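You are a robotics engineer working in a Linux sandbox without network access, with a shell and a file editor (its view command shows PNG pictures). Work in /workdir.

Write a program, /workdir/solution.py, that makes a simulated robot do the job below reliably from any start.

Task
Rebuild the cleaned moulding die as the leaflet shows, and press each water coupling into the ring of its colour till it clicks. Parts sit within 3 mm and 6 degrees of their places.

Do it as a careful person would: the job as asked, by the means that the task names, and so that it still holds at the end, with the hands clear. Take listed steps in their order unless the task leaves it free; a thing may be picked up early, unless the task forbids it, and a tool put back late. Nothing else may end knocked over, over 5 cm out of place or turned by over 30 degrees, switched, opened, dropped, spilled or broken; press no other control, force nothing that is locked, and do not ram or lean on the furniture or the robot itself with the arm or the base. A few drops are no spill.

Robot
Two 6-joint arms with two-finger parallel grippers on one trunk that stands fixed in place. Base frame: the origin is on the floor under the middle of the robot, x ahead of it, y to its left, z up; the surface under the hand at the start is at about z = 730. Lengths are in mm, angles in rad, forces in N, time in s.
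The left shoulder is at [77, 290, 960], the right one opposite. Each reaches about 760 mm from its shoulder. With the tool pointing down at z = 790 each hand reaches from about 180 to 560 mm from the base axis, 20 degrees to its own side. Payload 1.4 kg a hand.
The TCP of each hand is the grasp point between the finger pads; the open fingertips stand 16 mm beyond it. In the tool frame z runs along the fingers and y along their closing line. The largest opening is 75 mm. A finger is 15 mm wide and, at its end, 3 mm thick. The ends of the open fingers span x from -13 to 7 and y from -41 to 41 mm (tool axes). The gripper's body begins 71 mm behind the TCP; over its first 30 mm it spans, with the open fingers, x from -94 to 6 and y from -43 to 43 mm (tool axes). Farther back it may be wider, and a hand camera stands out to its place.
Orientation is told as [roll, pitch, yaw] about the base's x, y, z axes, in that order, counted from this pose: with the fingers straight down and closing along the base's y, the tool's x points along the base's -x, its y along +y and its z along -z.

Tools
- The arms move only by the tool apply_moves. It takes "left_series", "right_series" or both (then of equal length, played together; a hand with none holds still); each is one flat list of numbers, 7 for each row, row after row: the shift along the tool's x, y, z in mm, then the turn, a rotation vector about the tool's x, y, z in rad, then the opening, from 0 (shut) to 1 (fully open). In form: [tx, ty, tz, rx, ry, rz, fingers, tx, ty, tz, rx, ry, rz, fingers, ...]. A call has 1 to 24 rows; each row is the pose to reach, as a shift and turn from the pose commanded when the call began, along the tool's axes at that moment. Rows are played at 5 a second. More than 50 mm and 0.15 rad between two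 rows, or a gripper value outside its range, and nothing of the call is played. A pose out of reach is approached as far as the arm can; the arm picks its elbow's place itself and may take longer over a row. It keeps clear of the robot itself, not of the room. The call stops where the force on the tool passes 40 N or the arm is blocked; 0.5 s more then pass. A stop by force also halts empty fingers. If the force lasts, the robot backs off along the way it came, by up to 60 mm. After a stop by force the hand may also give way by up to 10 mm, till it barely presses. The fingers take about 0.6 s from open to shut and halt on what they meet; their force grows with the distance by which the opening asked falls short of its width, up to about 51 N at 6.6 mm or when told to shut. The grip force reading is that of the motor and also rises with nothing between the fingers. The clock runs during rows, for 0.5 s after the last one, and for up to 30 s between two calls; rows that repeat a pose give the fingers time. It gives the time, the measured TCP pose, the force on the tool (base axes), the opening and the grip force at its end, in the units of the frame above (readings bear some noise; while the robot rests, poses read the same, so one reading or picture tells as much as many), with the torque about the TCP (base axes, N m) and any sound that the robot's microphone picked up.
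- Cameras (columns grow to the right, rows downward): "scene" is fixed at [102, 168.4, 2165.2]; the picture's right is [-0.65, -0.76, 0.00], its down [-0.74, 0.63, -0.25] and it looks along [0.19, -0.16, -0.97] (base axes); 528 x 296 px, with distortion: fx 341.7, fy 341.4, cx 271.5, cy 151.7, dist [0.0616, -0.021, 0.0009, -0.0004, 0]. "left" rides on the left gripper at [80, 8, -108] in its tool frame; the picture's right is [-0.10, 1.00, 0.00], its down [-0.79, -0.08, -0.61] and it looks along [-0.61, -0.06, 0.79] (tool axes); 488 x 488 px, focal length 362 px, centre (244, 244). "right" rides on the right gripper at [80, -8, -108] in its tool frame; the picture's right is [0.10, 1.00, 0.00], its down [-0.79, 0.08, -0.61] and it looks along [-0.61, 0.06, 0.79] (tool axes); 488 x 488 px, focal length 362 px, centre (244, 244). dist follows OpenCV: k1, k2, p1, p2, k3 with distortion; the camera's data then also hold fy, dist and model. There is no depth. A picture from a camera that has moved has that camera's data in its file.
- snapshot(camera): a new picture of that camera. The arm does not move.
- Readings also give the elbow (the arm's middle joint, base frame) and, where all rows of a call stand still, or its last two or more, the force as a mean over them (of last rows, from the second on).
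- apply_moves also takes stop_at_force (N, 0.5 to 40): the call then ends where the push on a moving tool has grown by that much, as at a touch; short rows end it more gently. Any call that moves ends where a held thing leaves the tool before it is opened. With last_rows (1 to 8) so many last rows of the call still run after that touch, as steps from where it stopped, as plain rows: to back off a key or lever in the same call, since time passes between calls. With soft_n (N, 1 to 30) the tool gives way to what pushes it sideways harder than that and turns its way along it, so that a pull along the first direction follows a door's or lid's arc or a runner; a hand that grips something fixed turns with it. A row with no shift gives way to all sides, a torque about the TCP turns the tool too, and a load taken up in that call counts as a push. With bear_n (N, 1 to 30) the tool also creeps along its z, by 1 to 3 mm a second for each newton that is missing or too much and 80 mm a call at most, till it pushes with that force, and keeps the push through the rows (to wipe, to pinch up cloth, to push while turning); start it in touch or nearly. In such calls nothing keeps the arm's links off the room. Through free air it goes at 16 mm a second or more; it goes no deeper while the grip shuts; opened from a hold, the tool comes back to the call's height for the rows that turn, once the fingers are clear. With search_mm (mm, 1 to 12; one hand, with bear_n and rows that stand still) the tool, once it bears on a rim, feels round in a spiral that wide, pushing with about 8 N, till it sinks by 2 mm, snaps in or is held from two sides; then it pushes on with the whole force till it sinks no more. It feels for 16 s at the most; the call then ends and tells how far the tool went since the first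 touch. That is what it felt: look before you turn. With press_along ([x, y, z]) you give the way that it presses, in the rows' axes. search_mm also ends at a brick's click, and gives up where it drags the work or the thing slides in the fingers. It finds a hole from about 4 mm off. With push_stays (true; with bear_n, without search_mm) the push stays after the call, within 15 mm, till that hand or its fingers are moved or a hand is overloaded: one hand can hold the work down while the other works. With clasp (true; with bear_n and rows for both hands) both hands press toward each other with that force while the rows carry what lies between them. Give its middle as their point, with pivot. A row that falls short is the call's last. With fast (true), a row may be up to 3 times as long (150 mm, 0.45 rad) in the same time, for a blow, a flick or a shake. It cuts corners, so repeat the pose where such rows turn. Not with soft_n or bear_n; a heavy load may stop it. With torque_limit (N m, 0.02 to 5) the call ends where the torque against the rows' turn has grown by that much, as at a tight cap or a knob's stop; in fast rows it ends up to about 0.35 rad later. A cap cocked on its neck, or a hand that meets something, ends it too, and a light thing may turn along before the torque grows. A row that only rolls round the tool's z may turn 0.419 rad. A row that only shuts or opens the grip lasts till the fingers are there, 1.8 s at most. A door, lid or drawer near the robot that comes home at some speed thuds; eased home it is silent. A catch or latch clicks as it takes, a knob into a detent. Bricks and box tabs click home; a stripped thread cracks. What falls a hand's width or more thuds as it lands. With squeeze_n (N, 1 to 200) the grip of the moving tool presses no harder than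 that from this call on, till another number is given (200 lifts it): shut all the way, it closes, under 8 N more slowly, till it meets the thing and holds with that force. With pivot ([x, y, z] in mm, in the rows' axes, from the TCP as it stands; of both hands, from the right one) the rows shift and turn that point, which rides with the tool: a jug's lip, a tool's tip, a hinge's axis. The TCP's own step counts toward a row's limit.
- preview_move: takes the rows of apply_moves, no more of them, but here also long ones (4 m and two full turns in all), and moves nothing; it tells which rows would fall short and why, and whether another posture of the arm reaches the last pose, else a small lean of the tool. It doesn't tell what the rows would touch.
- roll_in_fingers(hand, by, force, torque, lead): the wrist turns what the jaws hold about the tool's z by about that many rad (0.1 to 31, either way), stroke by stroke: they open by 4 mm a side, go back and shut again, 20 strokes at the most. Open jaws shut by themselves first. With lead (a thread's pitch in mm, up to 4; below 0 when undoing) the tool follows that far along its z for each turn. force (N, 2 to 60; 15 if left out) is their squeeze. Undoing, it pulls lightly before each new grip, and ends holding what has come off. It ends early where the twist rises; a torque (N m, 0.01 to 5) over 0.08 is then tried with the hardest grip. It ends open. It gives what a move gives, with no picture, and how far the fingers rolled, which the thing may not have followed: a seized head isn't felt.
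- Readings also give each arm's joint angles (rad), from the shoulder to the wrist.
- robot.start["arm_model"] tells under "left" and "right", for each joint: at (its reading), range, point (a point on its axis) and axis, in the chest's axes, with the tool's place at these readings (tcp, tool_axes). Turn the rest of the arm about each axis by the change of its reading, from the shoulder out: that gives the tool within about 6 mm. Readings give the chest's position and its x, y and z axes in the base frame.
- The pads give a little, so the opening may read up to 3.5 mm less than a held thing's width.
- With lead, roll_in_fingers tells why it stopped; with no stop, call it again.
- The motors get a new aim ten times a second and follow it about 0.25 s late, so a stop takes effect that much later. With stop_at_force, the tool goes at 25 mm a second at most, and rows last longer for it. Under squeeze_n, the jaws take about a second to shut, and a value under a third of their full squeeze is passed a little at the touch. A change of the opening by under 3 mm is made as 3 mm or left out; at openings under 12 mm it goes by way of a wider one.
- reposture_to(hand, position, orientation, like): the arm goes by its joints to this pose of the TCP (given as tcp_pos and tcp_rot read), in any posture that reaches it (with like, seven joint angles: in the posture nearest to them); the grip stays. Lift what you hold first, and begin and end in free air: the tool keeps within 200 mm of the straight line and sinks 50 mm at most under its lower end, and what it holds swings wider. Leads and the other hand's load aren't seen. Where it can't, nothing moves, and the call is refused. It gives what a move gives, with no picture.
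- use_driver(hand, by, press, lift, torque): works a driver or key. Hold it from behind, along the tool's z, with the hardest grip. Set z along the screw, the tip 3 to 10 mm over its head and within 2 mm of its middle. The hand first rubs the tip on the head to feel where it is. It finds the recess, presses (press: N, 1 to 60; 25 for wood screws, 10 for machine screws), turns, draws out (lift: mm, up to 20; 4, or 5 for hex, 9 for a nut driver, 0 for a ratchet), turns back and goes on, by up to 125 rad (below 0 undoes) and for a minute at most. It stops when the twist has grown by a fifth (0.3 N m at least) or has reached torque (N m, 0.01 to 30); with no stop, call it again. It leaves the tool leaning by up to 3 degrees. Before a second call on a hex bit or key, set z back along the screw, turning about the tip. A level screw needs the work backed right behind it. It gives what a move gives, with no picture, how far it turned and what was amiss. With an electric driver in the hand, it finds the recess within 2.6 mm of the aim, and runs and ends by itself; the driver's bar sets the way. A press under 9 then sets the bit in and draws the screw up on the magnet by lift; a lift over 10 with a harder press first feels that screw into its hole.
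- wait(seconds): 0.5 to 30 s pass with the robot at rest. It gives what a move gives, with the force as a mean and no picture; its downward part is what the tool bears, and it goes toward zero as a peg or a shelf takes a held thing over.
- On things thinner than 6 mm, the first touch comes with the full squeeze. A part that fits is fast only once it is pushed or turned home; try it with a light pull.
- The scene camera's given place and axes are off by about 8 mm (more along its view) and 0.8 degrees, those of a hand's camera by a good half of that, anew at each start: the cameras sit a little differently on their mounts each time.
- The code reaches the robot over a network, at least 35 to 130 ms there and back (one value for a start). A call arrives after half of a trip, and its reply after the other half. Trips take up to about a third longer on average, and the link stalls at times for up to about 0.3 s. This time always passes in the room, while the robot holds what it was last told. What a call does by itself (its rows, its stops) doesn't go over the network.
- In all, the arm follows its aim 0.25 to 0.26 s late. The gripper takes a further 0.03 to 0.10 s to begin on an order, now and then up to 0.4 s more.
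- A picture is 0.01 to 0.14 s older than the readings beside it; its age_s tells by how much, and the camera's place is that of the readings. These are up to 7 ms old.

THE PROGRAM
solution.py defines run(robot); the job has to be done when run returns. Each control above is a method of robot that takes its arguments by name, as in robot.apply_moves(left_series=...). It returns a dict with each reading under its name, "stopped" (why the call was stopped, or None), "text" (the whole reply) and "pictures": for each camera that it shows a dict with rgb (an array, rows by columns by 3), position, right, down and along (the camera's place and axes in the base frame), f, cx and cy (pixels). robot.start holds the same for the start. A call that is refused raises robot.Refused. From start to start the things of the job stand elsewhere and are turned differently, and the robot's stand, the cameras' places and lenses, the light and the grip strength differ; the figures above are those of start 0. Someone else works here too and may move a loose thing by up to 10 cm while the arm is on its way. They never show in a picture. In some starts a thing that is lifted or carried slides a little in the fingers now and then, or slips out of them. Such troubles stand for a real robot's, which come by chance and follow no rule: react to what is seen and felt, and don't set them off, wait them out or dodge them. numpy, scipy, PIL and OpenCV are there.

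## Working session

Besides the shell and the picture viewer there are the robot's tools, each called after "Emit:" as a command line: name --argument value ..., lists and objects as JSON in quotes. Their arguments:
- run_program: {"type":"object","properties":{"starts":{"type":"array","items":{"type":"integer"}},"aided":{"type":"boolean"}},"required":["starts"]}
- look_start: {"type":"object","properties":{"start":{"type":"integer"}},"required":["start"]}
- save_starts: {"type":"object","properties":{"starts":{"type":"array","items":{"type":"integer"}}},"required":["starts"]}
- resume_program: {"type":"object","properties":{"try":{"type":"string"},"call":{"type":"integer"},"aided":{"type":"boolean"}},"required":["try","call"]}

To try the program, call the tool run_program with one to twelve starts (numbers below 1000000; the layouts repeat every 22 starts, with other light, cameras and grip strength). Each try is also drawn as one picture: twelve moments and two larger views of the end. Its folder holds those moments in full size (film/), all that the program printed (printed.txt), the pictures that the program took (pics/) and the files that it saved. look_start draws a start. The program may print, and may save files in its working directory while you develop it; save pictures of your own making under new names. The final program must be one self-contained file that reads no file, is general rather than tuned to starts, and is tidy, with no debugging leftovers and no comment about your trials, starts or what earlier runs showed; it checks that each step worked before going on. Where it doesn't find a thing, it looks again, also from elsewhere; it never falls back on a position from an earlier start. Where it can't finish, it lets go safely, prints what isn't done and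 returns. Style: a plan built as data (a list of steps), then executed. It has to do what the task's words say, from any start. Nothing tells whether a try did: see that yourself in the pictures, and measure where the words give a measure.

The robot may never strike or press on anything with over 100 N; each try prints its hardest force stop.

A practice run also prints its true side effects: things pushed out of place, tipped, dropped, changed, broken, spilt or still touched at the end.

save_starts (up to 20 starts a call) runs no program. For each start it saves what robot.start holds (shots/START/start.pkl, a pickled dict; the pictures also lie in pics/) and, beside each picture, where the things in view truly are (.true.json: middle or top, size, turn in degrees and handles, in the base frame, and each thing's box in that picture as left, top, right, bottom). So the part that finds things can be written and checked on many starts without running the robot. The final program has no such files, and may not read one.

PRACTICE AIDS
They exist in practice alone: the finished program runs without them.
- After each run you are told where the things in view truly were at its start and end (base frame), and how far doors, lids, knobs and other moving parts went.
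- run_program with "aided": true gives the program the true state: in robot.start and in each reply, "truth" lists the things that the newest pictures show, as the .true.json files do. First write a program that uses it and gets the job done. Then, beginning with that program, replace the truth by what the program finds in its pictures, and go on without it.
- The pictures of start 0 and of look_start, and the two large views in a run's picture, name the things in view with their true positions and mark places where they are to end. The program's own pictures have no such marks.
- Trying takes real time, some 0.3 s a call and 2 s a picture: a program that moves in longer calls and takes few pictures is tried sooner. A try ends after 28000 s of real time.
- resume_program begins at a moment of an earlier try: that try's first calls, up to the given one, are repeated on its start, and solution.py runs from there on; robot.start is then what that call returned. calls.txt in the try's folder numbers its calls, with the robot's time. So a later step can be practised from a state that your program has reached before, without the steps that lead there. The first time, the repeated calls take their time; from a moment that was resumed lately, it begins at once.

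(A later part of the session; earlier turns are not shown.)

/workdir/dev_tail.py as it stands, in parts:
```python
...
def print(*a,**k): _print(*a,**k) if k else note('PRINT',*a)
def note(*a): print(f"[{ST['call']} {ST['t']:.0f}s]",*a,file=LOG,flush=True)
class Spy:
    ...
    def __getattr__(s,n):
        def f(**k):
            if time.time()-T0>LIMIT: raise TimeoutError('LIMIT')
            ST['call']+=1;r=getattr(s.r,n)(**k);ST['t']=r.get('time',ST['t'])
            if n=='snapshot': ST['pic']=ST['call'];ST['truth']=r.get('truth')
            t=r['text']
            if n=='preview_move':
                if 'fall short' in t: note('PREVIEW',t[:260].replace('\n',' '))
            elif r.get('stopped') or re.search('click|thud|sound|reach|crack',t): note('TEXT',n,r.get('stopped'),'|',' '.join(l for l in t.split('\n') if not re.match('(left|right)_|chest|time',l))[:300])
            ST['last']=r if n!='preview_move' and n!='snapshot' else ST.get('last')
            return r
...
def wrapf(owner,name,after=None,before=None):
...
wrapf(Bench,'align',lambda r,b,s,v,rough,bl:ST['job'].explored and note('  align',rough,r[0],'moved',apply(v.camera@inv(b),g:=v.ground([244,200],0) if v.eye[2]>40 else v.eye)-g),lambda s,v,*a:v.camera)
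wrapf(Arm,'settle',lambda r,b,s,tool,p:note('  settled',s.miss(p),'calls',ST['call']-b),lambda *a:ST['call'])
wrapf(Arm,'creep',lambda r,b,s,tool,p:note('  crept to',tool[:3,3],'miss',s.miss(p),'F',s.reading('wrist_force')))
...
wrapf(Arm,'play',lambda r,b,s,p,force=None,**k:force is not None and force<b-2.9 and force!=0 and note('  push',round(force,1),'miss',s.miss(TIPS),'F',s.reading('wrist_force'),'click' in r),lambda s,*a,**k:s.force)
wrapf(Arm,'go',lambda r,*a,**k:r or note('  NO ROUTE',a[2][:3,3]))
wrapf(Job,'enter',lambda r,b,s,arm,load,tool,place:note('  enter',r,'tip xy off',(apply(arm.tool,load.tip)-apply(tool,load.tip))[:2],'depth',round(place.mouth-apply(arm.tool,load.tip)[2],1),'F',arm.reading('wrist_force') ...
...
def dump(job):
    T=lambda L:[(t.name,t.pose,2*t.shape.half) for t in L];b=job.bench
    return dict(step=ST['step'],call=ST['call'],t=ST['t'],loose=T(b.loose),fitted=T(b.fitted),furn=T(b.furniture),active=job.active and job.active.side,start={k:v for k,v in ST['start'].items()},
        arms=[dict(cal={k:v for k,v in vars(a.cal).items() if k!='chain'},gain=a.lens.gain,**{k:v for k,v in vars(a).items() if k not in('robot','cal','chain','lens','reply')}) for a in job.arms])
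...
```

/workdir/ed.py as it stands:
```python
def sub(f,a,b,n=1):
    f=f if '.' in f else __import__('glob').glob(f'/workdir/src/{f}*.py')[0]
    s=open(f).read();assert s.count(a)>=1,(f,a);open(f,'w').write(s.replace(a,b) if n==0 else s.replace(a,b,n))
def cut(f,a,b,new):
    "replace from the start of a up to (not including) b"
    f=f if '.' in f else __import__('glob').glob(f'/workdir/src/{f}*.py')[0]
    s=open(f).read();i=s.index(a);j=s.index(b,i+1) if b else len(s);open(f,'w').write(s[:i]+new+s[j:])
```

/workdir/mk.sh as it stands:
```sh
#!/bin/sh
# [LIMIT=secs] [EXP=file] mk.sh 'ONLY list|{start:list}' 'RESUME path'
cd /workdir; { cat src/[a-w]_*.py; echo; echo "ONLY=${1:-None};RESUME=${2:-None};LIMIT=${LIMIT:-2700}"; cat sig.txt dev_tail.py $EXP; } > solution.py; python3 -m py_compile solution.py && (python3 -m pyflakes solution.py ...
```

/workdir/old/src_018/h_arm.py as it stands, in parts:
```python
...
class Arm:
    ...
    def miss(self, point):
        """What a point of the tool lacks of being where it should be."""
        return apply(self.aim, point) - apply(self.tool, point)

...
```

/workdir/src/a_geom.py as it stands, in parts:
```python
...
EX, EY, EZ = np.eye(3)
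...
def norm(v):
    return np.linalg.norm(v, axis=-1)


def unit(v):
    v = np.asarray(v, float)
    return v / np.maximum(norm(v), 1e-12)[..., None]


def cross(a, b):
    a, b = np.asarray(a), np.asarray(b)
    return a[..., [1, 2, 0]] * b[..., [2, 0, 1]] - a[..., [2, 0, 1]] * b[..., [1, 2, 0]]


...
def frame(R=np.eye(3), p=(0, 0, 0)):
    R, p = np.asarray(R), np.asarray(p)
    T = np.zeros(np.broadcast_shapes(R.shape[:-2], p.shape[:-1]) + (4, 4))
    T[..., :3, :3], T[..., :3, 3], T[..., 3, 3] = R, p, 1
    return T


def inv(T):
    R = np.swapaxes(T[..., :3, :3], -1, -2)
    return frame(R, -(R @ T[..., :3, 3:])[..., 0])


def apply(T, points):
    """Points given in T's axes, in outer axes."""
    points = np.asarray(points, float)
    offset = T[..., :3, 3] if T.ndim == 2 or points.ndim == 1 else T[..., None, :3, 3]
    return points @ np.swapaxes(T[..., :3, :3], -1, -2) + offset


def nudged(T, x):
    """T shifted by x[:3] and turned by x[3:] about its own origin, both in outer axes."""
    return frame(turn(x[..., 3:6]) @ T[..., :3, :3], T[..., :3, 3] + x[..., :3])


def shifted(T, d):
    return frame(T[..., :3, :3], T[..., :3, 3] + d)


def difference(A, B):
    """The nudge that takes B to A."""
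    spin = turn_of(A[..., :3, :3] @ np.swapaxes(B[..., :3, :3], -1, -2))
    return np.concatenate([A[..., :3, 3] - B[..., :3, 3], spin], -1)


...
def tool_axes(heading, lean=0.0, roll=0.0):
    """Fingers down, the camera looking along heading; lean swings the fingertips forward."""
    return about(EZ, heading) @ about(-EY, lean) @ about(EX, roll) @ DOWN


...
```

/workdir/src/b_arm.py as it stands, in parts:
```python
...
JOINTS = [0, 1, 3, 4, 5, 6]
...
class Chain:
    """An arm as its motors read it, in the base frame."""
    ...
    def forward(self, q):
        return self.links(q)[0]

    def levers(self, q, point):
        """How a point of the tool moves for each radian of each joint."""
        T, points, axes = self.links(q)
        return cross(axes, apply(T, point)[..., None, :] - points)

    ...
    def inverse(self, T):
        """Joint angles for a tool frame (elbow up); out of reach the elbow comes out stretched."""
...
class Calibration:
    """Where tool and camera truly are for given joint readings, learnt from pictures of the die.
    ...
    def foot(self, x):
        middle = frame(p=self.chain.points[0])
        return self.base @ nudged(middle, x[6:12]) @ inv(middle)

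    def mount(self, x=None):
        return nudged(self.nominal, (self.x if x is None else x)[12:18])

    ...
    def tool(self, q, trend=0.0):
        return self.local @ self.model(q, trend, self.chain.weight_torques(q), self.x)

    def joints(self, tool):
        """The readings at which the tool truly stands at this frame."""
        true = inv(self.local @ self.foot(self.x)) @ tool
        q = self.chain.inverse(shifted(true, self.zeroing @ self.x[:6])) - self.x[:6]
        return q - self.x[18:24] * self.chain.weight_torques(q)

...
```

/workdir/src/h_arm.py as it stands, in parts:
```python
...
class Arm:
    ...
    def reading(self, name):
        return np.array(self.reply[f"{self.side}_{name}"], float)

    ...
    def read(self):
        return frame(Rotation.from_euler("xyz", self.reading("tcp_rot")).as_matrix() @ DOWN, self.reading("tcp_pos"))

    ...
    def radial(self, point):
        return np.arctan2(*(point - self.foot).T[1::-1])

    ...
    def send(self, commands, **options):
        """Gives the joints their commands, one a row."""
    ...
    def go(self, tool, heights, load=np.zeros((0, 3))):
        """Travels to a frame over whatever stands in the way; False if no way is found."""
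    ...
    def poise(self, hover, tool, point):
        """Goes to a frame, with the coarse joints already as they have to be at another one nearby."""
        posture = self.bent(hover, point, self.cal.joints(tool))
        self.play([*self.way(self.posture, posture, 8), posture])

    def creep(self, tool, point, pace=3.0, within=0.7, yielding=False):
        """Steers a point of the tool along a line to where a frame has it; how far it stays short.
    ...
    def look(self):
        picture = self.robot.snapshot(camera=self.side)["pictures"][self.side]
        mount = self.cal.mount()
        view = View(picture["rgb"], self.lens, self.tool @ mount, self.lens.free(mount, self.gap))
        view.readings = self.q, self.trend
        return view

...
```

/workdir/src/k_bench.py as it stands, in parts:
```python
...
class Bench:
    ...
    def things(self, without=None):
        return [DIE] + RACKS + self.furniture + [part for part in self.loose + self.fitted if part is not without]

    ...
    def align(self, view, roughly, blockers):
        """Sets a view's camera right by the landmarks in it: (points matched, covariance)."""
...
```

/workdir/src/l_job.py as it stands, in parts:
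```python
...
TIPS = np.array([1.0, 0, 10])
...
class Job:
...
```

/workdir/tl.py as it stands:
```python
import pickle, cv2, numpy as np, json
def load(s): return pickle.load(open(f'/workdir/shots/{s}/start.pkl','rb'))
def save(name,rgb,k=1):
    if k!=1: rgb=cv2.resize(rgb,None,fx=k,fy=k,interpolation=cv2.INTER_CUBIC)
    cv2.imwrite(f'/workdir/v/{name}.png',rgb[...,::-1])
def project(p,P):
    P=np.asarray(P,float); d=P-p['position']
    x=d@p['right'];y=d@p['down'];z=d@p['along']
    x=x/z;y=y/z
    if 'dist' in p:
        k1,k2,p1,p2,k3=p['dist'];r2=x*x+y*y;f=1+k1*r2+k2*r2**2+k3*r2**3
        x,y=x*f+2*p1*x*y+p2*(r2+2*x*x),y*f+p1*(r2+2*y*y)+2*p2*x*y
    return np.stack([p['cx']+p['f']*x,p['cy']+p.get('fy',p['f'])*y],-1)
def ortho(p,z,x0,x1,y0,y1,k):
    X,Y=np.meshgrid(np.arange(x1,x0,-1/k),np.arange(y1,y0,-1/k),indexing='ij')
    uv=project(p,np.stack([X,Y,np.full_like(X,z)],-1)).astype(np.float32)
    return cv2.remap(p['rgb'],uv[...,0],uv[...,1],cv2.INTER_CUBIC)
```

```bash
cd /workdir; python3 - <<'E'
from ed import *
cut('dev_tail.py',"wrapf(Arm,'settle'","wrapf(Arm,'go'",'''wrapf(Arm,'creep',lambda r,b,s,tool,p,*a,**k:note('  crept',*a,*k,'to',tool[:3,3],'short',r,'calls',ST['call']-b,'F',s.reading('wrist_force')),lambda *a,**k:ST['call'])
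wrapf(Arm,'grip',lambda r,b,s,o,*a,**k:note('  grip',round(o,1),'gap',s.gap,'N',s.reading('grip_force'),'miss',s.miss(TIPS) if hasattr(s,'miss') else ''))
''')
sub('dev_tail.py',"'click|thud|sound|reach|crack'","'heard|reach|crack'")
E
cat > exp6.py <<'E'

def fit(self,step):
    R=[];P=np.array([0,0,35.]);b=self.bench
    for a,yaw,lean,xy in ((self.arms[1],0.2,0.1,(10,-20)),(self.arms[0],-.9,0.2,(30,60)),(self.arms[0],.5,-0.1,(-30,-60))):
        T=frame(tool_axes(a.radial(np.r_[xy,0])+yaw,lean),np.r_[xy,45])
        if not self.go(a,shifted(T,30*EZ)): continue
        b.look(a);a.poise(shifted(T,24*EZ),T,P);send=a.send
        def s2(c,**k):
            send(c,**k);v=a.look();n,cov=b.align(v,True,b.things())
            R.append(dict(side=a.side,T=T,n=n,cov=cov,cam=v.camera,read=a.read,ja=a.reading('joint angles'),cmd=a.command,goal=a.posture,trend=a.trend,cal=dict(vars(a.cal))))
        a.send=s2;a.creep(shifted(T,24*EZ),P,3,1);a.creep(shifted(T,8*EZ),P,3,.6);a.creep(shifted(T,3*EZ),P,1.5,yielding=True);a.creep(shifted(T,8*EZ+1.5*EY),P,3,.6);a.creep(shifted(T,3*EZ),P,1.5,yielding=True);del a.send
    for r in R: r['cal']={k:v for k,v in r['cal'].items() if k not in('chain','samples','mounts')}
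    pickle.dump((ST['start'],R),open('truthservo.pkl','wb'))
Job.fit=fit
E
LIMIT=900 EXP=exp6.py ./mk.sh '[13]' '"/workdir/runs/018_start18/ck13_157.pkl"'
```

```text
(no output)
```

Emit:
resume_program --try "018_start18" --call 157

```text
start 18: the program ran to its end; ended at 317 s after 182 calls; force stops 0; side effects: none; picture: runs/020_start18/film.png
truly, at the start (base frame, mm): copper insert middle [570.0, 122.0, 751.0], turned -139.0 degrees; tall core pin middle [443.0, 134.0, 761.0], turned 175.0 degrees; steel insert middle [291.0, 372.0, 753.0], turned -78.0 degrees; short core pin middle [498.0, 384.0, 754.0], turned -108.0 degrees; tall core pin middle [476.0, 130.0, 761.0], turned -149.0 degrees; brass insert middle [328.0, 260.0, 753.0], turned -90.0 degrees; short core pin middle [465.0, 182.0, 755.0], turned -19.0 degrees; tall core pin middle [381.0, 362.0, 761.0], turned -74.0 degrees; thick guide pillar middle [521.0, -353.0, 774.0], turned -170.0 degrees; guide pillar middle [520.0, -207.0, 774.0], turned 123.0 degrees; guide pillar middle [428.0, -203.0, 774.0], turned 18.0 degrees; guide pillar middle [551.0, -459.0, 766.0], turned 100.0 degrees; lock block middle [323.0, -320.0, 753.0], turned -90.0 degrees; lock block middle [450.0, -446.0, 753.0], turned 3.0 degrees; sprue bush middle [539.0, -87.0, 753.0], turned -118.0 degrees; blue water coupling middle [570.0, -144.0, 740.0], turned 2.0 degrees
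truly, at the end (base frame, mm): copper insert middle [570.0, 122.0, 751.0], turned -139.0 degrees; short core pin middle [527.0, 348.0, 754.0], turned -108.0 degrees; tall core pin middle [443.0, 134.0, 761.0], turned 175.0 degrees; steel insert middle [291.0, 372.0, 753.0], turned -78.0 degrees; short core pin middle [498.0, 384.0, 754.0], turned -108.0 degrees; tall core pin middle [476.0, 130.0, 761.0], turned -149.0 degrees; brass insert middle [328.0, 260.0, 753.0], turned -90.0 degrees; short core pin middle [465.0, 182.0, 755.0], turned -19.0 degrees; tall core pin middle [381.0, 362.0, 761.0], turned -74.0 degrees; thick guide pillar middle [521.0, -353.0, 774.0], turned -170.0 degrees; guide pillar middle [520.0, -207.0, 774.0], turned 123.0 degrees; guide pillar middle [428.0, -203.0, 774.0], turned 18.0 degrees; guide pillar middle [551.0, -459.0, 766.0], turned 100.0 degrees; lock block middle [323.0, -320.0, 753.0], turned -90.0 degrees; lock block middle [450.0, -446.0, 753.0], turned 3.0 degrees; sprue bush middle [539.0, -87.0, 753.0], turned -118.0 degrees
[13] real 261 cpu 6 MB 152
```

```bash
cd /workdir; cat > an15.py <<'E'
exec(open('dv.py').read())
np.set_printoptions(precision=2,formatter=dict(float=lambda x:f'{x:5.2f}'))
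S,R=pickle.load(open('runs/020_start18/truthservo.pkl','rb'));P=np.array([0,0,35.])
for key,g in itertools.groupby(R,lambda r:r['T'].tobytes()):
    g=[r for r in g if r['n']>100];ch=Chain(S,g[0]['side']);cal=Calibration(ch,g[0]['cal']['nominal'],g[0]['cal']['base']);vars(cal).update(g[0]['cal'])
    h=np.array([np.cos(a:=np.arctan2(*(g[0]['T'][:3,3]-apply(cal.foot(cal.x),ch.shoulder))[1::-1])),np.sin(a),0]);B=np.array([h,cross(EZ,h),EZ])
    true=np.array([apply(r['cam']@inv(cal.mount()),P) for r in g]);qt=np.array([ch.inverse(r['read']) for r in g]);qj=np.array([r['ja'][JOINTS] for r in g]);qj+=(qt-qj).mean(0);tr=np.array([r['trend'] for r in g])
    print('==',g[0]['side'],len(g),'n',g[0]['n'])
    def rep(n,q,t): e=(apply(cal.tool(q,t),P)-true)@B.T;print(f'{n:12s}',e.std(0),'step',np.diff(e,axis=0).std(0)/2**.5);return e
    e1=rep('tcp',qt,tr);rep('tcp notrend',qt,0*tr);e2=rep('ja',qj,tr);rep('mean',(qt+qj)/2,tr)
    for nm,q in (('tcp',qt),('ja',qj),('mean',(qt+qj)/2)):
        f=q.copy();f[:,[0,2]]=q[:,[0,2]].mean(0);f[:,3]+=q[:,2]-f[:,2];f[:,5]=q[:,5].mean();rep('frozen '+nm,f,tr)
    cal.x[24:30]=0;qv=np.array([cal.joints(r['cam']@inv(cal.mount())) for r in g])
    if len(sys.argv)>1:
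      for i,r in enumerate(g): print((true[i]-apply(r['T'],P))@B.T,'tcp',e1[i],'ja',e2[i],'elbow t/ja/v',1e3*np.array([qt[i,2]-qt[0,2],qj[i,2]-qt[0,2],qv[i,2]-qv[0,2]]),'base',1e3*np.array([qt[i,0]-qt[0,0],qj[i,0]-qt[0,0],qv[i,0]-qv[0,0]]))
E
python3 an15.py; python3 an15.py v | sed -n 9,45p
```

```text
== right 44 n 306
tcp          [ 0.28  0.45  0.36] step [ 0.26  0.32  0.36]
tcp notrend  [ 0.27  0.43  0.36] step [ 0.25  0.29  0.33]
ja           [ 0.41  0.50  0.47] step [ 0.36  0.38  0.43]
mean         [ 0.33  0.46  0.39] step [ 0.29  0.32  0.36]
frozen tcp   [ 1.13  0.34  4.66] step [ 0.33  0.25  0.79]
frozen ja    [ 1.16  0.33  4.72] step [ 0.40  0.20  0.71]
frozen mean  [ 1.14  0.33  4.68] step [ 0.34  0.22  0.69]
== left 39 n 365
tcp          [ 0.19  0.56  0.37] step [ 0.19  0.40  0.32]
tcp notrend  [ 0.17  0.52  0.37] step [ 0.16  0.39  0.28]
ja           [ 0.28  0.69  0.49] step [ 0.20  0.56  0.46]
mean         [ 0.21  0.60  0.38] step [ 0.17  0.46  0.36]
frozen tcp   [ 0.62  0.25  3.06] step [ 0.24  0.20  0.67]
frozen ja    [ 0.71  0.30  3.19] step [ 0.20  0.29  0.65]
frozen mean  [ 0.66  0.27  3.11] step [ 0.20  0.23  0.62]
[-0.08  0.25 20.56] tcp [ 0.23 -0.76  0.62] ja [ 0.27 -1.13  0.37] elbow t/ja/v [ 0.00  0.31  0.00] base [ 0.00 -0.44  0.00]
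[-0.27  0.37 21.81] tcp [ 0.29 -1.09  0.99] ja [-0.05 -1.29  0.92] elbow t/ja/v [ 1.36  0.31  0.15] base [-1.13 -1.44  0.04]
[-0.23  0.41 23.88] tcp [ 0.34 -1.01  0.67] ja [ 0.61 -0.85  1.21] elbow t/ja/v [ 2.33  3.31  4.12] base [-0.19 -0.44  0.15]
[ 0.29  1.69 20.77] tcp [ 1.24 -0.97  1.28] ja [ 1.89 -1.09  1.72] elbow t/ja/v [ 9.03  6.31 10.04] base [-1.64 -1.44  0.12]
[-1.60  1.67 17.45] tcp [ 0.20 -2.21  0.21] ja [ 0.37 -2.12  0.33] elbow t/ja/v [13.65 13.31 15.10] base [-3.33 -3.44  0.03]
[-2.49  1.65 13.71] tcp [ 0.33 -1.48  0.47] ja [ 0.48 -1.03  0.20] elbow t/ja/v [11.79 13.31 15.15] base [-2.30 -1.44  0.05]
[-0.25  2.65 11.64] tcp [ 0.29 -1.92  0.38] ja [ 0.13 -2.05  0.35] elbow t/ja/v [11.92 15.31 15.00] base [-3.23 -3.44 -0.04]
[ 0.88  2.28 10.37] tcp [ 0.33 -2.28  0.45] ja [ 0.28 -2.62  0.69] elbow t/ja/v [16.37 15.31 16.71] base [-2.37 -3.44  0.14]
[-2.91  1.33  5.00] tcp [ 0.96 -1.98  1.16] ja [ 0.95 -1.71  0.91] elbow t/ja/v [21.05 20.31 20.81] base [-3.67 -3.44 -0.13]
[-1.83  2.08  5.48] tcp [ 0.68 -1.68  0.71] ja [ 0.88 -1.37  1.17] elbow t/ja/v [26.06 24.31 24.30] base [-3.81 -3.44 -0.10]
[-1.84  2.06  5.51] tcp [ 0.45 -1.97  0.79] ja [ 0.17 -2.31  0.60] elbow t/ja/v [27.39 26.31 25.33] base [-3.30 -3.44 -0.09]
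[-1.62  2.04  6.05] tcp [ 0.52 -2.02  0.82] ja [ 0.93 -2.28  1.38] elbow t/ja/v [23.52 24.31 24.24] base [-3.46 -3.44 -0.24]
[ 1.04  2.05  9.19] tcp [ 0.57 -1.67  0.88] ja [ 0.82 -1.39  0.81] elbow t/ja/v [26.37 26.31 26.11] base [-2.09 -1.44 -0.33]
[-3.25  1.88  8.11] tcp [ 0.26 -2.15  0.15] ja [ 0.47 -1.37  0.18] elbow t/ja/v [23.73 26.31 27.47] base [-2.75 -1.44 -0.25]
[-2.88  2.03  5.51] tcp [ 0.61 -0.93  0.61] ja [ 0.38 -1.13  0.71] elbow t/ja/v [28.67 26.31 27.21] base [-1.23 -1.44 -0.18]
[-2.01  0.96  5.54] tcp [ 0.43 -0.99  0.87] ja [ 0.38 -1.27  1.31] elbow t/ja/v [25.88 27.31 26.40] base [-0.81 -1.44 -0.32]
[-0.43  0.98  7.41] tcp [ 0.52 -1.12  0.68] ja [ 0.24 -0.76  0.57] elbow t/ja/v [23.83 24.31 25.60] base [-2.31 -1.44 -0.23]
[ 0.91  0.98  6.46] tcp [ 0.25 -1.07 -0.01] ja [ 0.18 -0.95  0.20] elbow t/ja/v [26.83 27.31 28.02] base [-2.16 -1.44 -0.24]
[ 0.99  0.98  5.23] tcp [ 0.22 -0.85  0.28] ja [ 0.33 -0.96  0.59] elbow t/ja/v [28.60 27.31 27.30] base [-1.64 -1.44 -0.24]
[ 2.38  1.00  4.12] tcp [ 0.29 -1.09  0.27] ja [-0.12 -1.00  0.31] elbow t/ja/v [26.55 29.31 29.27] base [-1.59 -1.44 -0.06]
[ 0.69  0.96 -0.20] tcp [ 0.33 -1.25  0.28] ja [ 0.53 -0.99  0.65] elbow t/ja/v [30.31 27.31 28.13] base [-1.64 -1.44 -0.17]
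[-0.49  0.86  0.60] tcp [ 0.73 -1.23  1.25] ja [ 0.83 -1.79  0.59] elbow t/ja/v [27.90 26.31 26.61] base [-2.48 -3.44 -0.19]
[-1.15  0.84  1.05] tcp [ 0.89 -1.54  0.77] ja [ 0.70 -1.75  0.59] elbow t/ja/v [26.34 24.31 25.17] base [-3.45 -3.44 -0.26]
[-0.37  0.84  2.89] tcp [ 0.85 -1.88  1.11] ja [ 0.95 -1.74  1.43] elbow t/ja/v [23.51 24.31 25.25] base [-3.60 -3.44 -0.28]
[-0.67  0.80  4.27] tcp [ 0.37 -1.83  0.16] ja [ 0.24 -1.97  0.41] elbow t/ja/v [17.14 15.31 16.44] base [-3.08 -3.44 -0.40]
[-0.77  0.78  1.46] tcp [ 0.66 -1.76  0.23] ja [ 0.49 -1.97  0.12] elbow t/ja/v [ 2.19  6.31  6.53] base [-2.64 -3.44 -0.46]
[ 1.42  0.77  5.52] tcp [-0.43 -0.73  1.09] ja [-0.49 -1.04  0.41] elbow t/ja/v [-8.33 -5.69 -6.23] base [-1.20 -1.44 -0.53]
[ 2.25  0.77  5.54] tcp [ 0.25 -0.92  0.40] ja [-0.01 -0.77  0.17] elbow t/ja/v [-3.53 -5.69 -5.90] base [-1.40 -1.44 -0.56]
[ 4.34  0.78  5.42] tcp [ 0.18 -1.34  0.20] ja [-0.12 -0.89  0.18] elbow t/ja/v [-5.27 -5.69 -5.36] base [-2.08 -1.44 -0.42]
[ 4.24  0.79  4.39] tcp [-0.04 -1.86  0.44] ja [ 0.02 -1.84 -0.09] elbow t/ja/v [-6.67 -5.69 -5.93] base [-3.71 -3.44 -0.24]
[ 4.42  0.76  3.81] tcp [ 0.45 -1.49  0.40] ja [ 0.47 -1.81  0.56] elbow t/ja/v [-10.34 -5.69 -6.22] base [-3.00 -3.44 -0.49]
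[ 4.54  1.34  4.97] tcp [ 0.77 -1.30  1.22] ja [ 0.34 -1.58  1.09] elbow t/ja/v [-9.85 -8.69 -8.89] base [-2.96 -3.44 -0.45]
[ 5.43  2.76  8.70] tcp [ 0.46 -1.46  0.88] ja [ 0.21 -1.99  0.81] elbow t/ja/v [-8.98 -8.69 -9.17] base [-2.59 -3.44 -0.54]
[ 0.66  3.06  8.86] tcp [ 0.32 -2.19  0.02] ja [ 0.53 -2.10 -0.10] elbow t/ja/v [-11.31 -10.69 -10.14] base [-3.82 -3.44 -0.74]
[-0.13  3.40  5.66] tcp [ 0.53 -1.95 -0.00] ja [ 0.14 -2.05 -0.46] elbow t/ja/v [-15.93 -15.69 -15.11] base [-3.25 -3.44 -0.58]
[-0.45  3.13  6.58] tcp [ 0.77 -1.81  1.10] ja [ 1.10 -1.46  1.48] elbow t/ja/v [-17.20 -19.69 -18.57] base [-1.77 -1.44 -0.62]
[ 0.32  2.34  7.24] tcp [ 0.75 -1.19  0.86] ja [ 0.82 -1.06  0.68] elbow t/ja/v [-21.62 -19.69 -20.03] base [-1.91 -1.44 -0.69]
```

```bash
cd /workdir; cat > an16.py <<'E'
exec(open('dv.py').read())
np.set_printoptions(precision=1,formatter=dict(float=lambda x:f'{x:5.1f}'))
S,R=pickle.load(open('runs/020_start18/truthservo.pkl','rb'));P=np.array([0,0,35.])
for key,g in itertools.groupby(R,lambda r:r['T'].tobytes()):
    g=list(g);ch=Chain(S,g[0]['side']);q=np.array([ch.inverse(r['read']) for r in g]);L=ch.levers(q[0],P);print('det',np.linalg.det(unit(L[[1,3,4]])),q[0].round(2).tolist(),norm(L))
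    for i in range(1,16): print('want',1e3*(g[i]['goal']-q[i-1])[1:5],'cmd',1e3*(g[i]['cmd']-q[0])[:5],'q',1e3*(q[i]-q[0])[:5],'ja',1e3*(g[i]['ja']-g[0]['ja'])[JOINTS][:5])
E
python3 an16.py
```

```text
det -0.9605237193006322 [0.57, 0.88, 1.12, 1.05, 1.5, -0.21] [452.3 459.7 397.9 278.7 201.4  44.0]
want [ -6.3   0.0   4.0  -2.4] cmd [  0.0 -19.2   0.0  11.0  -5.4] q [ -1.1  -4.4   1.4   1.2  -1.3] ja [ -1.0  -4.0   0.0   4.0  -2.0]
want [ -2.7   0.0   1.7  -3.5] cmd [ -1.1 -21.1   1.4  11.6  -8.5] q [ -0.2  -8.8   2.3   2.4   0.1] ja [  0.0 -11.0   3.0   2.0  -2.0]
want [  7.0   0.0  -3.2  -8.1] cmd [ -0.2   8.7   2.3  -3.5 -14.6] q [ -1.6  -7.1   9.0 -11.3  -9.1] ja [ -1.0  -7.0   6.0 -10.0  -9.0]
want [  6.9   0.0   1.5  -2.0] cmd [ -1.6  13.5   9.0  -0.9 -17.0] q [ -3.3   0.5  13.6 -10.6  -7.4] ja [ -3.0   0.0  13.0 -10.0  -9.0]
want [  6.8   0.0  -8.7  -4.9] cmd [ -3.3  20.5  13.6 -15.6 -20.4] q [ -2.3   9.7  11.8 -10.6  -8.0] ja [ -1.0   9.0  13.0 -12.0  -9.0]
want [  6.6   0.0 -11.7  -1.1] cmd [ -2.3  28.1  11.8 -23.8 -19.8] q [ -3.2  14.2  11.9 -21.4 -13.2] ja [ -3.0  12.0  15.0 -23.0 -14.0]
want [  6.6   0.0  -3.9   2.5] cmd [ -3.2  33.9  11.9 -27.4  -7.7] q [ -2.4  14.4  16.4 -31.2  -8.1] ja [ -3.0  14.0  15.0 -29.0 -10.0]
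want [  6.4   0.0   0.6   2.7] cmd [ -2.4  37.7  16.4 -25.2  -3.9] q [ -3.7  22.4  21.1 -30.1  -5.4] ja [ -3.0  23.0  20.0 -29.0  -7.0]
want [ -4.3   0.0  -4.5  -2.8] cmd [ -3.7   5.1  21.1 -33.2 -16.4] q [ -3.8  19.5  26.1 -37.2 -10.5] ja [ -3.0  19.0  24.0 -35.0 -12.0]
want [ -4.3   0.0  -1.8  -0.8] cmd [ -3.8   1.3  26.1 -36.0 -18.2] q [ -3.3  18.3  27.4 -37.4 -10.5] ja [ -3.0  19.0  26.0 -35.0 -10.0]
want [ -4.0   0.0  -2.7   0.4] cmd [ -3.3  -1.4  27.4 -38.1 -13.0] q [ -3.5  19.1  23.5 -34.3 -10.5] ja [ -3.0  17.0  24.0 -35.0 -10.0]
want [ -2.6   0.0  -2.0   0.1] cmd [ -3.5  -2.0  23.5 -37.8 -13.4] q [ -2.1  10.2  26.4 -41.8  -9.3] ja [ -1.0  10.0  26.0 -42.0 -10.0]
want [  4.6   0.0   2.6   1.9] cmd [ -2.1  30.7  26.4 -29.8  -5.9] q [ -2.8  15.9  23.7 -25.9  -7.3] ja [ -1.0  14.0  26.0 -28.0  -9.0]
want [  0.7   0.0 -10.3  -0.5] cmd [ -2.8  31.9  23.7 -34.3 -10.8] q [ -1.2  18.3  28.7 -34.7  -9.6] ja [ -1.0  19.0  26.0 -31.0 -10.0]
want [ -4.3   0.0  -6.5   5.4] cmd [ -1.2  -0.8  28.7 -40.3  -2.8] q [ -0.8  19.2  25.9 -35.3  -3.0] ja [ -1.0  17.0  27.0 -35.0  -4.0]
det 0.9281070734234094 [0.64, 0.87, 1.11, 0.99, 1.45, -0.89] [488.7 493.0 418.2 279.4 204.2  44.0]
want [-10.9   0.0  -7.1   1.3] cmd [  0.0 -29.3   0.0 -14.1   5.3] q [  0.7 -11.0  -2.6  -9.9   3.2] ja [  2.0 -10.0  -7.0  -7.0   4.0]
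want [  1.5   0.0   4.2   0.1] cmd [  0.7   1.0  -2.6  -5.8   3.3] q [ -0.1  -5.6 -10.0  -0.8   2.7] ja [  0.0  -7.0  -9.0  -2.0   2.0]
want [  1.6   0.0   2.4  -1.4] cmd [ -0.1   4.1 -10.0  -1.4  -1.7] q [ -0.3  -5.9  -9.2  -1.3   2.7] ja [  0.0  -7.0  -9.0  -2.0   4.0]
want [  1.3   0.0   2.2  -1.8] cmd [ -0.3   4.7  -9.2  -0.4  -2.9] q [ -0.6  -6.1  -8.4  -2.5   0.6] ja [  0.0  -7.0  -9.0  -2.0   0.0]
want [  1.1   0.0   2.4  -0.8] cmd [ -0.6   5.1  -8.4   0.7  -3.8] q [ -0.7  -6.9  -6.0  -1.9   0.1] ja [  0.0  -7.0  -9.0   0.0   2.0]
want [  6.7   0.0  -2.6  -4.1] cmd [ -0.7  11.0  -6.0  -9.8  -7.8] q [  0.2  -2.5  -9.7  -6.0  -1.0] ja [  0.0  -5.0  -7.0  -7.0  -2.0]
want [  6.5   0.0   3.0  -1.1] cmd [  0.2  16.6  -9.7  -1.2  -7.7] q [ -0.6   0.7  -8.1  -3.4  -3.0] ja [  0.0   0.0  -7.0  -5.0  -2.0]
want [  6.6   0.0  -2.9  -1.2] cmd [ -0.6  21.9  -8.1 -10.7  -9.3] q [ -1.7  13.6  -5.7  -7.7  -2.8] ja [ -2.0  14.0  -9.0  -5.0  -2.0]
want [  6.6   0.0 -10.0  -2.6] cmd [ -1.7  31.1  -5.7 -21.3 -11.3] q [  0.1  21.2  -8.0 -15.7  -3.1] ja [  2.0  21.0 -11.0 -12.0  -2.0]
want [  6.5   0.0  -3.8   2.7] cmd [  0.1  38.0  -8.0 -24.3   2.6] q [ -0.1  23.3 -10.0 -15.6   1.9] ja [  0.0  25.0 -11.0 -14.0   4.0]
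want [  6.6   0.0  -2.8  -1.5] cmd [ -0.1  42.8 -10.0 -25.6  -7.0] q [  0.1  30.2 -11.3 -20.2  -1.5] ja [  0.0  30.0 -11.0 -19.0  -2.0]
want [  1.6   0.0   2.1   1.6] cmd [  0.1  44.5 -11.3 -16.0   1.6] q [ -0.4  31.4 -12.2 -19.2  -0.1] ja [  0.0  30.0 -11.0 -19.0   0.0]
want [  0.9   0.0   2.0  -0.9] cmd [ -0.4  45.2 -12.2 -14.4  -7.1] q [ -0.2  34.3 -14.5 -11.7  -3.8] ja [  0.0  34.0 -14.0 -12.0  -3.0]
want [ -0.8   0.0  -2.8   2.8] cmd [ -0.2  15.2 -14.5 -20.6   0.6] q [  0.4  30.1 -16.8 -14.4  -1.8] ja [  2.0  30.0 -18.0 -14.0   0.0]
want [  3.5   0.0   1.7   2.6] cmd [  0.4  45.3 -16.8 -13.3   2.9] q [  1.4  33.6 -23.7  -5.4  -1.1] ja [  2.0  34.0 -23.0  -7.0   0.0]
```

```bash
cd /workdir; cat > exp7.py <<'E'

def fit(self,step):
    P=np.array([0,0,35.]);b=self.bench
    for a,yaw,lean,xy in ((self.arms[1],0.2,0.1,(10,-20)),(self.arms[1],0.2,0.1,(-120,-150)),(self.arms[0],-.9,0.2,(30,60))):
        T=frame(tool_axes(a.radial(np.r_[xy,0])+yaw,lean),np.r_[xy,45])
        if not self.go(a,shifted(T,20*EZ)): continue
        c0=a.q;j0=a.reading('joint angles');note('POSE',a.side,c0.round(2).tolist())
        def run(name,j,vals):
            L=[]
            for v in vals:
                c=c0.copy();c[j]+=v*1e-3;a.send([c]);L.append(np.rint(1e3*(a.reading('joint angles')-j0)[JOINTS]).astype(int))
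            note(name,'cmd',' '.join(f'{v:3d}' for v in vals))
            for k in range(5): note('   j',k,' '.join(f'{v[k]:3d}' for v in L))
        run('shoulder',1,[0,10,15,20,25,30,35,40,45,50,55,30,25,20,15,10,5,0,-5,-10,-15,0])
        run('elbow   ',2,[0,5,10,15,20,25,30,35,40,20,15,10,5,0,-5,-10,-15,0])
        run('pitch   ',3,[0,3,6,9,12,15,18,21,24,12,9,6,3,0,-3,-6,-9,0])
        a.posture=a.q
Job.fit=fit
E
LIMIT=900 EXP=exp7.py ./mk.sh '[13]' '"/workdir/runs/018_start18/ck13_157.pkl"'
```

```text
(no output)
```

Emit:
resume_program --try "018_start18" --call 157

```text
start 18: the program ran to its end; ended at 380 s after 187 calls; force stops 0; side effects: none; picture: runs/021_start18/film.png
truly, at the start (base frame, mm): copper insert middle [570.0, 122.0, 751.0], turned -139.0 degrees; tall core pin middle [443.0, 134.0, 761.0], turned 175.0 degrees; steel insert middle [291.0, 372.0, 753.0], turned -78.0 degrees; short core pin middle [498.0, 384.0, 754.0], turned -108.0 degrees; tall core pin middle [476.0, 130.0, 761.0], turned -149.0 degrees; brass insert middle [328.0, 260.0, 753.0], turned -90.0 degrees; short core pin middle [465.0, 182.0, 755.0], turned -19.0 degrees; tall core pin middle [381.0, 362.0, 761.0], turned -74.0 degrees; thick guide pillar middle [521.0, -353.0, 774.0], turned -170.0 degrees; guide pillar middle [520.0, -207.0, 774.0], turned 123.0 degrees; guide pillar middle [428.0, -203.0, 774.0], turned 18.0 degrees; guide pillar middle [551.0, -459.0, 766.0], turned 100.0 degrees; lock block middle [323.0, -320.0, 753.0], turned -90.0 degrees; lock block middle [450.0, -446.0, 753.0], turned 3.0 degrees; sprue bush middle [539.0, -87.0, 753.0], turned -118.0 degrees; blue water coupling middle [570.0, -144.0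, 740.0], turned 2.0 degrees
truly, at the end (base frame, mm): copper insert middle [570.0, 122.0, 751.0], turned -139.0 degrees; short core pin middle [527.0, 348.0, 754.0], turned -108.0 degrees; tall core pin middle [443.0, 134.0, 761.0], turned 175.0 degrees; steel insert middle [291.0, 372.0, 753.0], turned -78.0 degrees; short core pin middle [498.0, 384.0, 754.0], turned -108.0 degrees; tall core pin middle [476.0, 130.0, 761.0], turned -149.0 degrees; brass insert middle [328.0, 260.0, 753.0], turned -90.0 degrees; short core pin middle [465.0, 182.0, 755.0], turned -19.0 degrees; tall core pin middle [381.0, 362.0, 761.0], turned -74.0 degrees; thick guide pillar middle [521.0, -353.0, 774.0], turned -170.0 degrees; guide pillar middle [520.0, -207.0, 774.0], turned 123.0 degrees; guide pillar middle [428.0, -203.0, 774.0], turned 18.0 degrees; guide pillar middle [551.0, -459.0, 766.0], turned 100.0 degrees; lock block middle [323.0, -320.0, 753.0], turned -90.0 degrees; lock block middle [450.0, -446.0, 753.0], turned 3.0 degrees; sprue bush middle [539.0, -87.0, 753.0], turned -118.0 degrees
[13] real 103 cpu 2 MB 152
```

```bash
cd /workdir; cut -d']' -f2- runs/021_start18/log.txt
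```

```text
 STEP 13 red water coupling 58 20 real 0
 POSE right [0.57, 0.91, 1.06, 1.09, 1.51, -0.2]
 shoulder cmd   0  10  15  20  25  30  35  40  45  50  55  30  25  20  15  10   5   0  -5 -10 -15   0
    j 0  -1  -3  -1  -1  -1  -1  -3  -1  -1  -1   0  -3  -3  -3  -1  -1  -1  -1  -1  -1  -1  -3
    j 1  -2   0   0   5  10  14  22  22  29  38  38  36  36  36  29  19  20  15  15  10   3   5
    j 2   2   0   2   0   0   7   6   7   7   2   6   7   4   2   2   4   2  -7  -8  -8  -8  -3
    j 3  -3   0  -5  -1  -1  -5  -3  -7  -5   0  -7  -3  -3   2   0  -7   0   0   0   0   2   2
    j 4   2   4   4   4   4   4   4   4   4   4   4   4   4   4   2   4   4   4   4   2   2   4
 elbow    cmd   0   5  10  15  20  25  30  35  40  20  15  10   5   0  -5 -10 -15   0
    j 0  -1  -1   0   0  -3  -3  -3  -3  -1  -1   0  -1  -3  -1  -3  -1   0  -3
    j 1   5   5   5   3   3   5   3   5   3   3   3   3   5   5   5   3   7   3
    j 2  -3   6  13  13  16  18  20  32  34  23   7   7  -1  -1  -3 -12 -21  -7
    j 3   2  -7  -8   0  -1   6   4   4   0   2   4  -1   6   2   2   0   6  -3
    j 4   4   4   4   4   4   2   4   4   4   4   4   4   4   4   0   5   5   4
 pitch    cmd   0   3   6   9  12  15  18  21  24  12   9   6   3   0  -3  -6  -9   0
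    j 0  -1  -3  -1  -1   0   0   0   0   0  -1  -1  -1  -1  -1   0   0   0   0
    j 1   5   5   3   5   3   5   3   3   3   3   5   3   1   3   3   3   3   3
    j 2  -7  -8  -3   6   6   6   6   7   6   6   6   6   6   6  -3  -3  -3  -1
    j 3  -3   4   2   2   7  13  13  13  18   7   9   9  -5  -3   0  -3  -3  -1
    j 4   4   4   4   4   4   4   4   4   4   4   4   4   4   4   4   5   4   4
 POSE right [0.44, 0.27, 2.11, 0.7, 1.51, -0.21]
 shoulder cmd   0  10  15  20  25  30  35  40  45  50  55  30  25  20  15  10   5   0  -5 -10 -15   0
    j 0   0   2   2   0   2   0   4   4   4   0   4   2   4   0   2   4   4   4   4   4   0   2
    j 1   0   3   3  10  14  21  28  29  36  38  47  42  35  33  29  21  21  10  10   3  -7  -7
    j 2   0   0   0   0   0   0   1   1   1   1   1   1   1  -2  -2  -2  -2  -2  -2  -2   0   0
    j 3  -2  -2  -4  -2  -6  -4   0  -2  -2  -4   0   0  -2   1  -2   0   0  -2   0  -2  -4  -4
    j 4   0   4   4   0   4   2   4   4   4   2   6   2   4   2   4   4   4   4   2   4   2   2
 elbow    cmd   0   5  10  15  20  25  30  35  40  20  15  10   5   0  -5 -10 -15   0
    j 0   2   2   2   4   4   0   0   2   4   4   4   4   6   6   4   2   2   0
    j 1  -7  -7  -5  -5  -5  -5  -4  -4  -4  -4  -4  -4  -4  -2  -2  -2  -2  -2
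    j 2   0   5   5  14  22  22  26  35  41  24  17  15  12   8   1   0 -11  -2
    j 3  -4  -6   0  -4  -4  -4  -4  -6  -7  -2   1  -4  -2  -2  -2  -2  -2  -7
    j 4   2   6   4   4   4   4   4   6   6   6   6   6   6   6   6   6   4   4
 pitch    cmd   0   3   6   9  12  15  18  21  24  12   9   6   3   0  -3  -6  -9   0
    j 0   0   0   2   2   2   0   2   2   2   2   2   2   4   4   0   2   2   0
    j 1  -2  -2  -2  -2  -2  -2  -2  -2  -2  -2  -2  -2  -2  -2   0   0   0   0
    j 2  -2   0   1   1   1   1   1   1   1   1   1   1   1   1   1   1   1   1
    j 3  -6  -6  -2  -2  -2  12  12  12  12  10  10   0   0   0  -2  -9  -9  -2
    j 4   4   4   4   4   4   4   4   4   4   6   4   6   6   6   6   4   4   4
 POSE left [0.64, 0.89, 1.07, 1.0, 1.44, -0.89]
 shoulder cmd   0  10  15  20  25  30  35  40  45  50  55  30  25  20  15  10   5   0  -5 -10 -15   0
    j 0   0   0   0  -2   0  -2   0   0   0   0   0   0   0   0   0   0  -2   0  -2   0   0   0
    j 1   0   7   7  13  13  25  25  27  28  47  47  46  41  41  39  35  27  21  18  13  13  11
    j 2  -9 -16 -14 -10  -7 -12  -7   4   4 -14 -10 -10  -7  -7  -7  -9  -9 -10 -10 -10 -14  -7
    j 3   5  11   5   5   0  11   2  -5  -5  11   4   9   2   7   7   7   5   5   5   9  12   2
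    j 4   2   2   2  -1  -1  -1  -1  -1  -1  -1   0   0   0   0   0   0  -1  -1   0   0  -1  -1
 elbow    cmd   0   5  10  15  20  25  30  35  40  20  15  10   5   0  -5 -10 -15   0
    j 0   0   0   0   0   0   0   0   0   0   2   0   0   2   0  -2   0   0   2
    j 1  11  11  11  11  11  11  11  11  11   9  11   9   9   9   9   9   9   6
    j 2  -7  -2  -2   7   9  18  18  26  28  11  12   7  -2  -7 -14 -14 -28  -3
    j 3   2  -2   4   2   7   2  11   4  11   4   0   4   7   9   9   7   7   2
    j 4  -1  -1  -1  -1  -1  -1  -1  -1  -1   0   0   0   0   0   0   0   0   0
 pitch    cmd   0   3   6   9  12  15  18  21  24  12   9   6   3   0  -3  -6  -9   0
    j 0   0   0   0   0   0   0  -2   0   0   0   0   0   0   0   0  -2  -2  -2
    j 1   6   6   6   6   6   6   6   6   6   6   6   6   6   6   6   6   6   6
    j 2  -3  -3  -3  -2  -3  -3  -3 -12 -10 -10 -12 -12 -12 -10 -10 -10 -10 -10
    j 3   2   9   9   7  18  18  18  31  31  28  25  18  18   9   9   2   2   2
    j 4   0   0   0   0  -1  -1  -1  -1  -1   0  -1   0   0   0   0   0   0   0
 RESULT None
```

```bash
cd /workdir; cat > exp7.py <<'E'

def fit(self,step):
    for a,yaw,lean,xy in ((self.arms[1],0.2,0.1,(10,-20)),):
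        T=frame(tool_axes(a.radial(np.r_[xy,0])+yaw,lean),np.r_[xy,45])
        if not self.go(a,shifted(T,20*EZ)): continue
        for name,d,n in (('x',np.r_[.15,0,0,0,0,0],44),('y',np.r_[0,.15,0,0,0,0],44),('ry',np.r_[0,0,0,0,.0005,0],30),('z',np.r_[0,0,-.3,0,0,0],36)):
            C=a.chain.forward(a.command);L=[];r0=a.read;j0=a.reading('joint angles')
            for k in range(1,n+1):
                a.send([a.chain.inverse(nudged(C,k*d))]);L.append(np.r_[difference(a.read,r0)*[10,10,10,1e3,1e3,1e3],1e3*(a.reading('joint angles')-j0)[JOINTS]])
            note(name,C[:3,3])
            for k in (0,1,2,6,7,8,9): note('xyzrpw012345'[k],''.join(f'{round(v[k]):4d}' for v in L))
        a.posture=a.q
Job.fit=fit
E
LIMIT=900 EXP=exp7.py ./mk.sh '[13]' '"/workdir/runs/018_start18/ck13_157.pkl"'
```

```text
(no output)
```

Emit:
resume_program --try "018_start18" --call 157

```text
start 18: the program ran to its end; ended at 346 s after 160 calls; force stops 0; side effects: none; picture: runs/022_start18/film.png
truly, at the start (base frame, mm): copper insert middle [570.0, 122.0, 751.0], turned -139.0 degrees; tall core pin middle [443.0, 134.0, 761.0], turned 175.0 degrees; steel insert middle [291.0, 372.0, 753.0], turned -78.0 degrees; short core pin middle [498.0, 384.0, 754.0], turned -108.0 degrees; tall core pin middle [476.0, 130.0, 761.0], turned -149.0 degrees; brass insert middle [328.0, 260.0, 753.0], turned -90.0 degrees; short core pin middle [465.0, 182.0, 755.0], turned -19.0 degrees; tall core pin middle [381.0, 362.0, 761.0], turned -74.0 degrees; thick guide pillar middle [521.0, -353.0, 774.0], turned -170.0 degrees; guide pillar middle [520.0, -207.0, 774.0], turned 123.0 degrees; guide pillar middle [428.0, -203.0, 774.0], turned 18.0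 degrees; guide pillar middle [551.0, -459.0, 766.0], turned 100.0 degrees; lock block middle [323.0, -320.0, 753.0], turned -90.0 degrees; lock block middle [450.0, -446.0, 753.0], turned 3.0 degrees; sprue bush middle [539.0, -87.0, 753.0], turned -118.0 degrees; blue water coupling middle [570.0, -144.0, 740.0], turned 2.0 degrees
truly, at the end (base frame, mm): copper insert middle [570.0, 122.0, 751.0], turned -139.0 degrees; short core pin middle [527.0, 348.0, 754.0], turned -108.0 degrees; tall core pin middle [443.0, 134.0, 761.0], turned 175.0 degrees; steel insert middle [291.0, 372.0, 753.0], turned -78.0 degrees; short core pin middle [498.0, 384.0, 754.0], turned -108.0 degrees; tall core pin middle [476.0, 130.0, 761.0], turned -149.0 degrees; brass insert middle [328.0, 260.0, 753.0], turned -90.0 degrees; short core pin middle [465.0, 182.0, 755.0], turned -19.0 degrees; tall core pin middle [381.0, 362.0, 761.0], turned -74.0 degrees; thick guide pillar middle [521.0, -353.0, 774.0], turned -170.0 degrees; guide pillar middle [520.0, -207.0, 774.0], turned 123.0 degrees; guide pillar middle [428.0, -203.0, 774.0], turned 18.0 degrees; guide pillar middle [551.0, -459.0, 766.0], turned 100.0 degrees; lock block middle [323.0, -320.0, 753.0], turned -90.0 degrees; lock block middle [450.0, -446.0, 753.0], turned 3.0 degrees; sprue bush middle [539.0, -87.0, 753.0], turned -118.0 degrees
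[13] real 89 cpu 1 MB 152
```

```bash
cd /workdir; cut -d']' -f2- runs/022_start18/log.txt
```

```text
 STEP 13 red water coupling 58 20 real 0
 x [438.4 -51.7 834.8]
 x    0   9   9   9   9  14  14  14  14  28  25  25  25  25  24  29  29  33  32  32  32  36  47  44  44  44  47  48  49  49  50  50  50  50  54  59  59  60  60  63  65  65  65  66
 y    1   4   5   5   5   9   8   8   9   7  11  11  12  12  11  13  13  16  18  18  18  20  13  16  16  16  13  13  18  19  19  19  19  19  17  17  18  18  18  19  20  21  21  21
 z    0  -3  -3  -3  -3  -7  -7  -7  -7   2   0   0   0   0   0  -4  -4   0   0   0   0  -3   4   2   1   1  -1  -1  -6  -5  -5  -5  -5  -5 -10  -1  -1  -1  -1  -6  -1   0   0  -1
 0    0   0   0   0   0   0   0   0   0  -3  -1  -1  -1  -1  -1  -1  -1  -1  -1  -1  -1  -1  -3  -1  -1  -1  -3  -3  -1  -1  -1  -1  -1  -1  -3  -3  -3  -3  -3  -3  -3  -3  -3  -3
 1    0   3   5   5   5   9   9   9   9  10  10  12  12  12  12  16  16  19  19  19  19  22  21  22  22  22  22  22  26  26  26  26  26  26  28  28  28  28  28  31  33  33  33  33
 2    0  -7  -7  -7  -7 -13 -14 -14 -14 -21 -21 -21 -21 -21 -23 -28 -28 -35 -35 -35 -35 -40 -42 -42 -42 -42 -44 -44 -47 -47 -47 -47 -47 -47 -49 -54 -54 -54 -54 -58 -61 -63 -63 -63
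 3    0   2   2   2   2   2   4   4   4   7   7   7   7   7   7  11  11  16  16  16  16  18  20  20  20  20  20  20  20  20  20  20  20  20  20  23  23  23  23  25  26  26  26  26
 y [445.0 -51.7 834.7]
 x   -3  -3  -3  -3  -3  -2  -2  -2  -2   3   5   4   4   4  10  11   8  11   9   9   7   7   7   1   3   3   3   3   1   0   1   1  10   8   8   8   8   7   6   6   6   6   6   8
 y    4   4   4   4   4   5   5   5   5  17  15  17  17  17  19  20  24  19  22  22  24  24  24  29  24  24  24  24  27  29  29  29  35  36  36  36  37  37  37  37  37  38  38  44
 z    0   1   0   0   0   0   0   0   0   6   6   6   6   6   1   2   4   1   3   2   1   1   1   2   5   5   5   4   4   4   4   4   1  -1  -1  -1  -1  -1  -1  -1  -1  -1  -1   6
 0    0   0   0   0   0   0   0   0   0   2   2   2   2   2   2   2   3   2   2   2   3   3   3   3   3   3   3   3   3   3   3   3   3   5   5   5   5   5   5   5   5   5   5   7
 1    0   0   0   0   0   0   0   0   0   5   5   5   5   5  10  10   9  10   9  10  10  10  10  10  10  10  10  10  10  12  12  12  17  17  17  17  17  17  17  17  17  17  17  19
 2    0   0   0   0   0   0   0   0   0 -11 -11 -11 -11 -11 -19 -19 -18 -18 -18 -18 -18 -18 -18 -21 -21 -21 -21 -21 -21 -21 -21 -21 -32 -32 -32 -32 -32 -32 -33 -33 -33 -33 -33 -37
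 3    0   0   0   0   0   0   0   0   0   7   7   7   7   7  11  11   9   9   9   9   9   9   9  13  14  14  14  14  14  14  14  14  16  16  16  16  16  16  18  18  18  18  18  20
 ry [445.0 -45.1 834.7]
 x    0   0   0   0   1   1   0   0   1   0   5   2   1   1   1   1   1  -2  -3  -2  -2  -2  -2  -2  -3  -3  -3  -3  -3  -3
 y    1   1   1   2   2   3   4   4   2   3  -5   2   2   2   2   2   2   3   5   5   5   6   6   6   7   6   5   5   5   6
 z    0   0   0   0   0   0   1   0   0   0  -3  -1  -2  -2  -2  -2  -2  -8  -6  -6  -6  -6  -6  -6  -5  -6  -7  -7  -7  -7
 0    0   0   0   0   0   0   0   0   0   0  -2   0   0   0   0   0   0  -2   0   0   0   0   0   0   0   0   0   0   0   0
 1    0   0   0   0   0   0   0   0   0   0   0   0   0   0   0   0   0  12  12  12  12  12  12  12  11  11  12  12  12  12
 2    0   0   0   0   0   0   2   2   2   2   0   0   0   0   0   0   0 -19 -19 -19 -19 -19 -19 -19 -19 -19 -19 -19 -19 -19
 3    0   0   0   0   0   0   0   0  -2   0   0   0   0   0   0   0   0  15  15  15  15  15  15  15  15  15  15  15  15  15
 z [445.0 -45.1 834.7]
 x    1   0   2   2   4   4   4   4  10  12  12  12  12  11  11  11  11  11  11  19  13  12  12  14  13  12  12  11  11  11   5   4   4   4  -1  -1
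 y    3   4   2   2   3   3   3   3  11   8   9   9   9   9   9  12  13  13  13   8  12  11  11  16  17  17  17  16  16  16   6   8   8   8  11  11
 z    1   1   1   1  -1  -1  -1  -1  -4  -6  -6  -6  -7  -7  -8 -14 -19 -19 -19 -19 -43 -44 -45 -47 -47 -47 -48 -53 -53 -54 -80 -82 -82 -82 -92 -92
 0    0   0   0   0   0   0   0   0   2   0   0   0   0   0   0   0   2   2   2  -2   0   0   0   0   0   0   0   2   2   2   0   0   0   0   2   2
 1    0   0   0   0   0   0   0   0   0   0   0   0   0   0   0   2   4   4   4   4  11  11  11  11  11  11  11  13  13  13  13  13  13  13  16  16
 2   -2  -2   0   0   0   0   0   0   2   0   0   0   0   0   0   0   0   0   2   2  -4  -4  -2  -2  -2  -2  -2  -2  -2  -2  10   9   9   9   9   9
 3    2   0   0   0   0   0   0   0  -5  -7  -7  -7  -7  -7  -7  -7  -8  -8  -8 -10  -8  -8  -8 -10 -10 -10 -10 -12 -12 -12 -19 -19 -19 -19 -19 -19
 RESULT None
```

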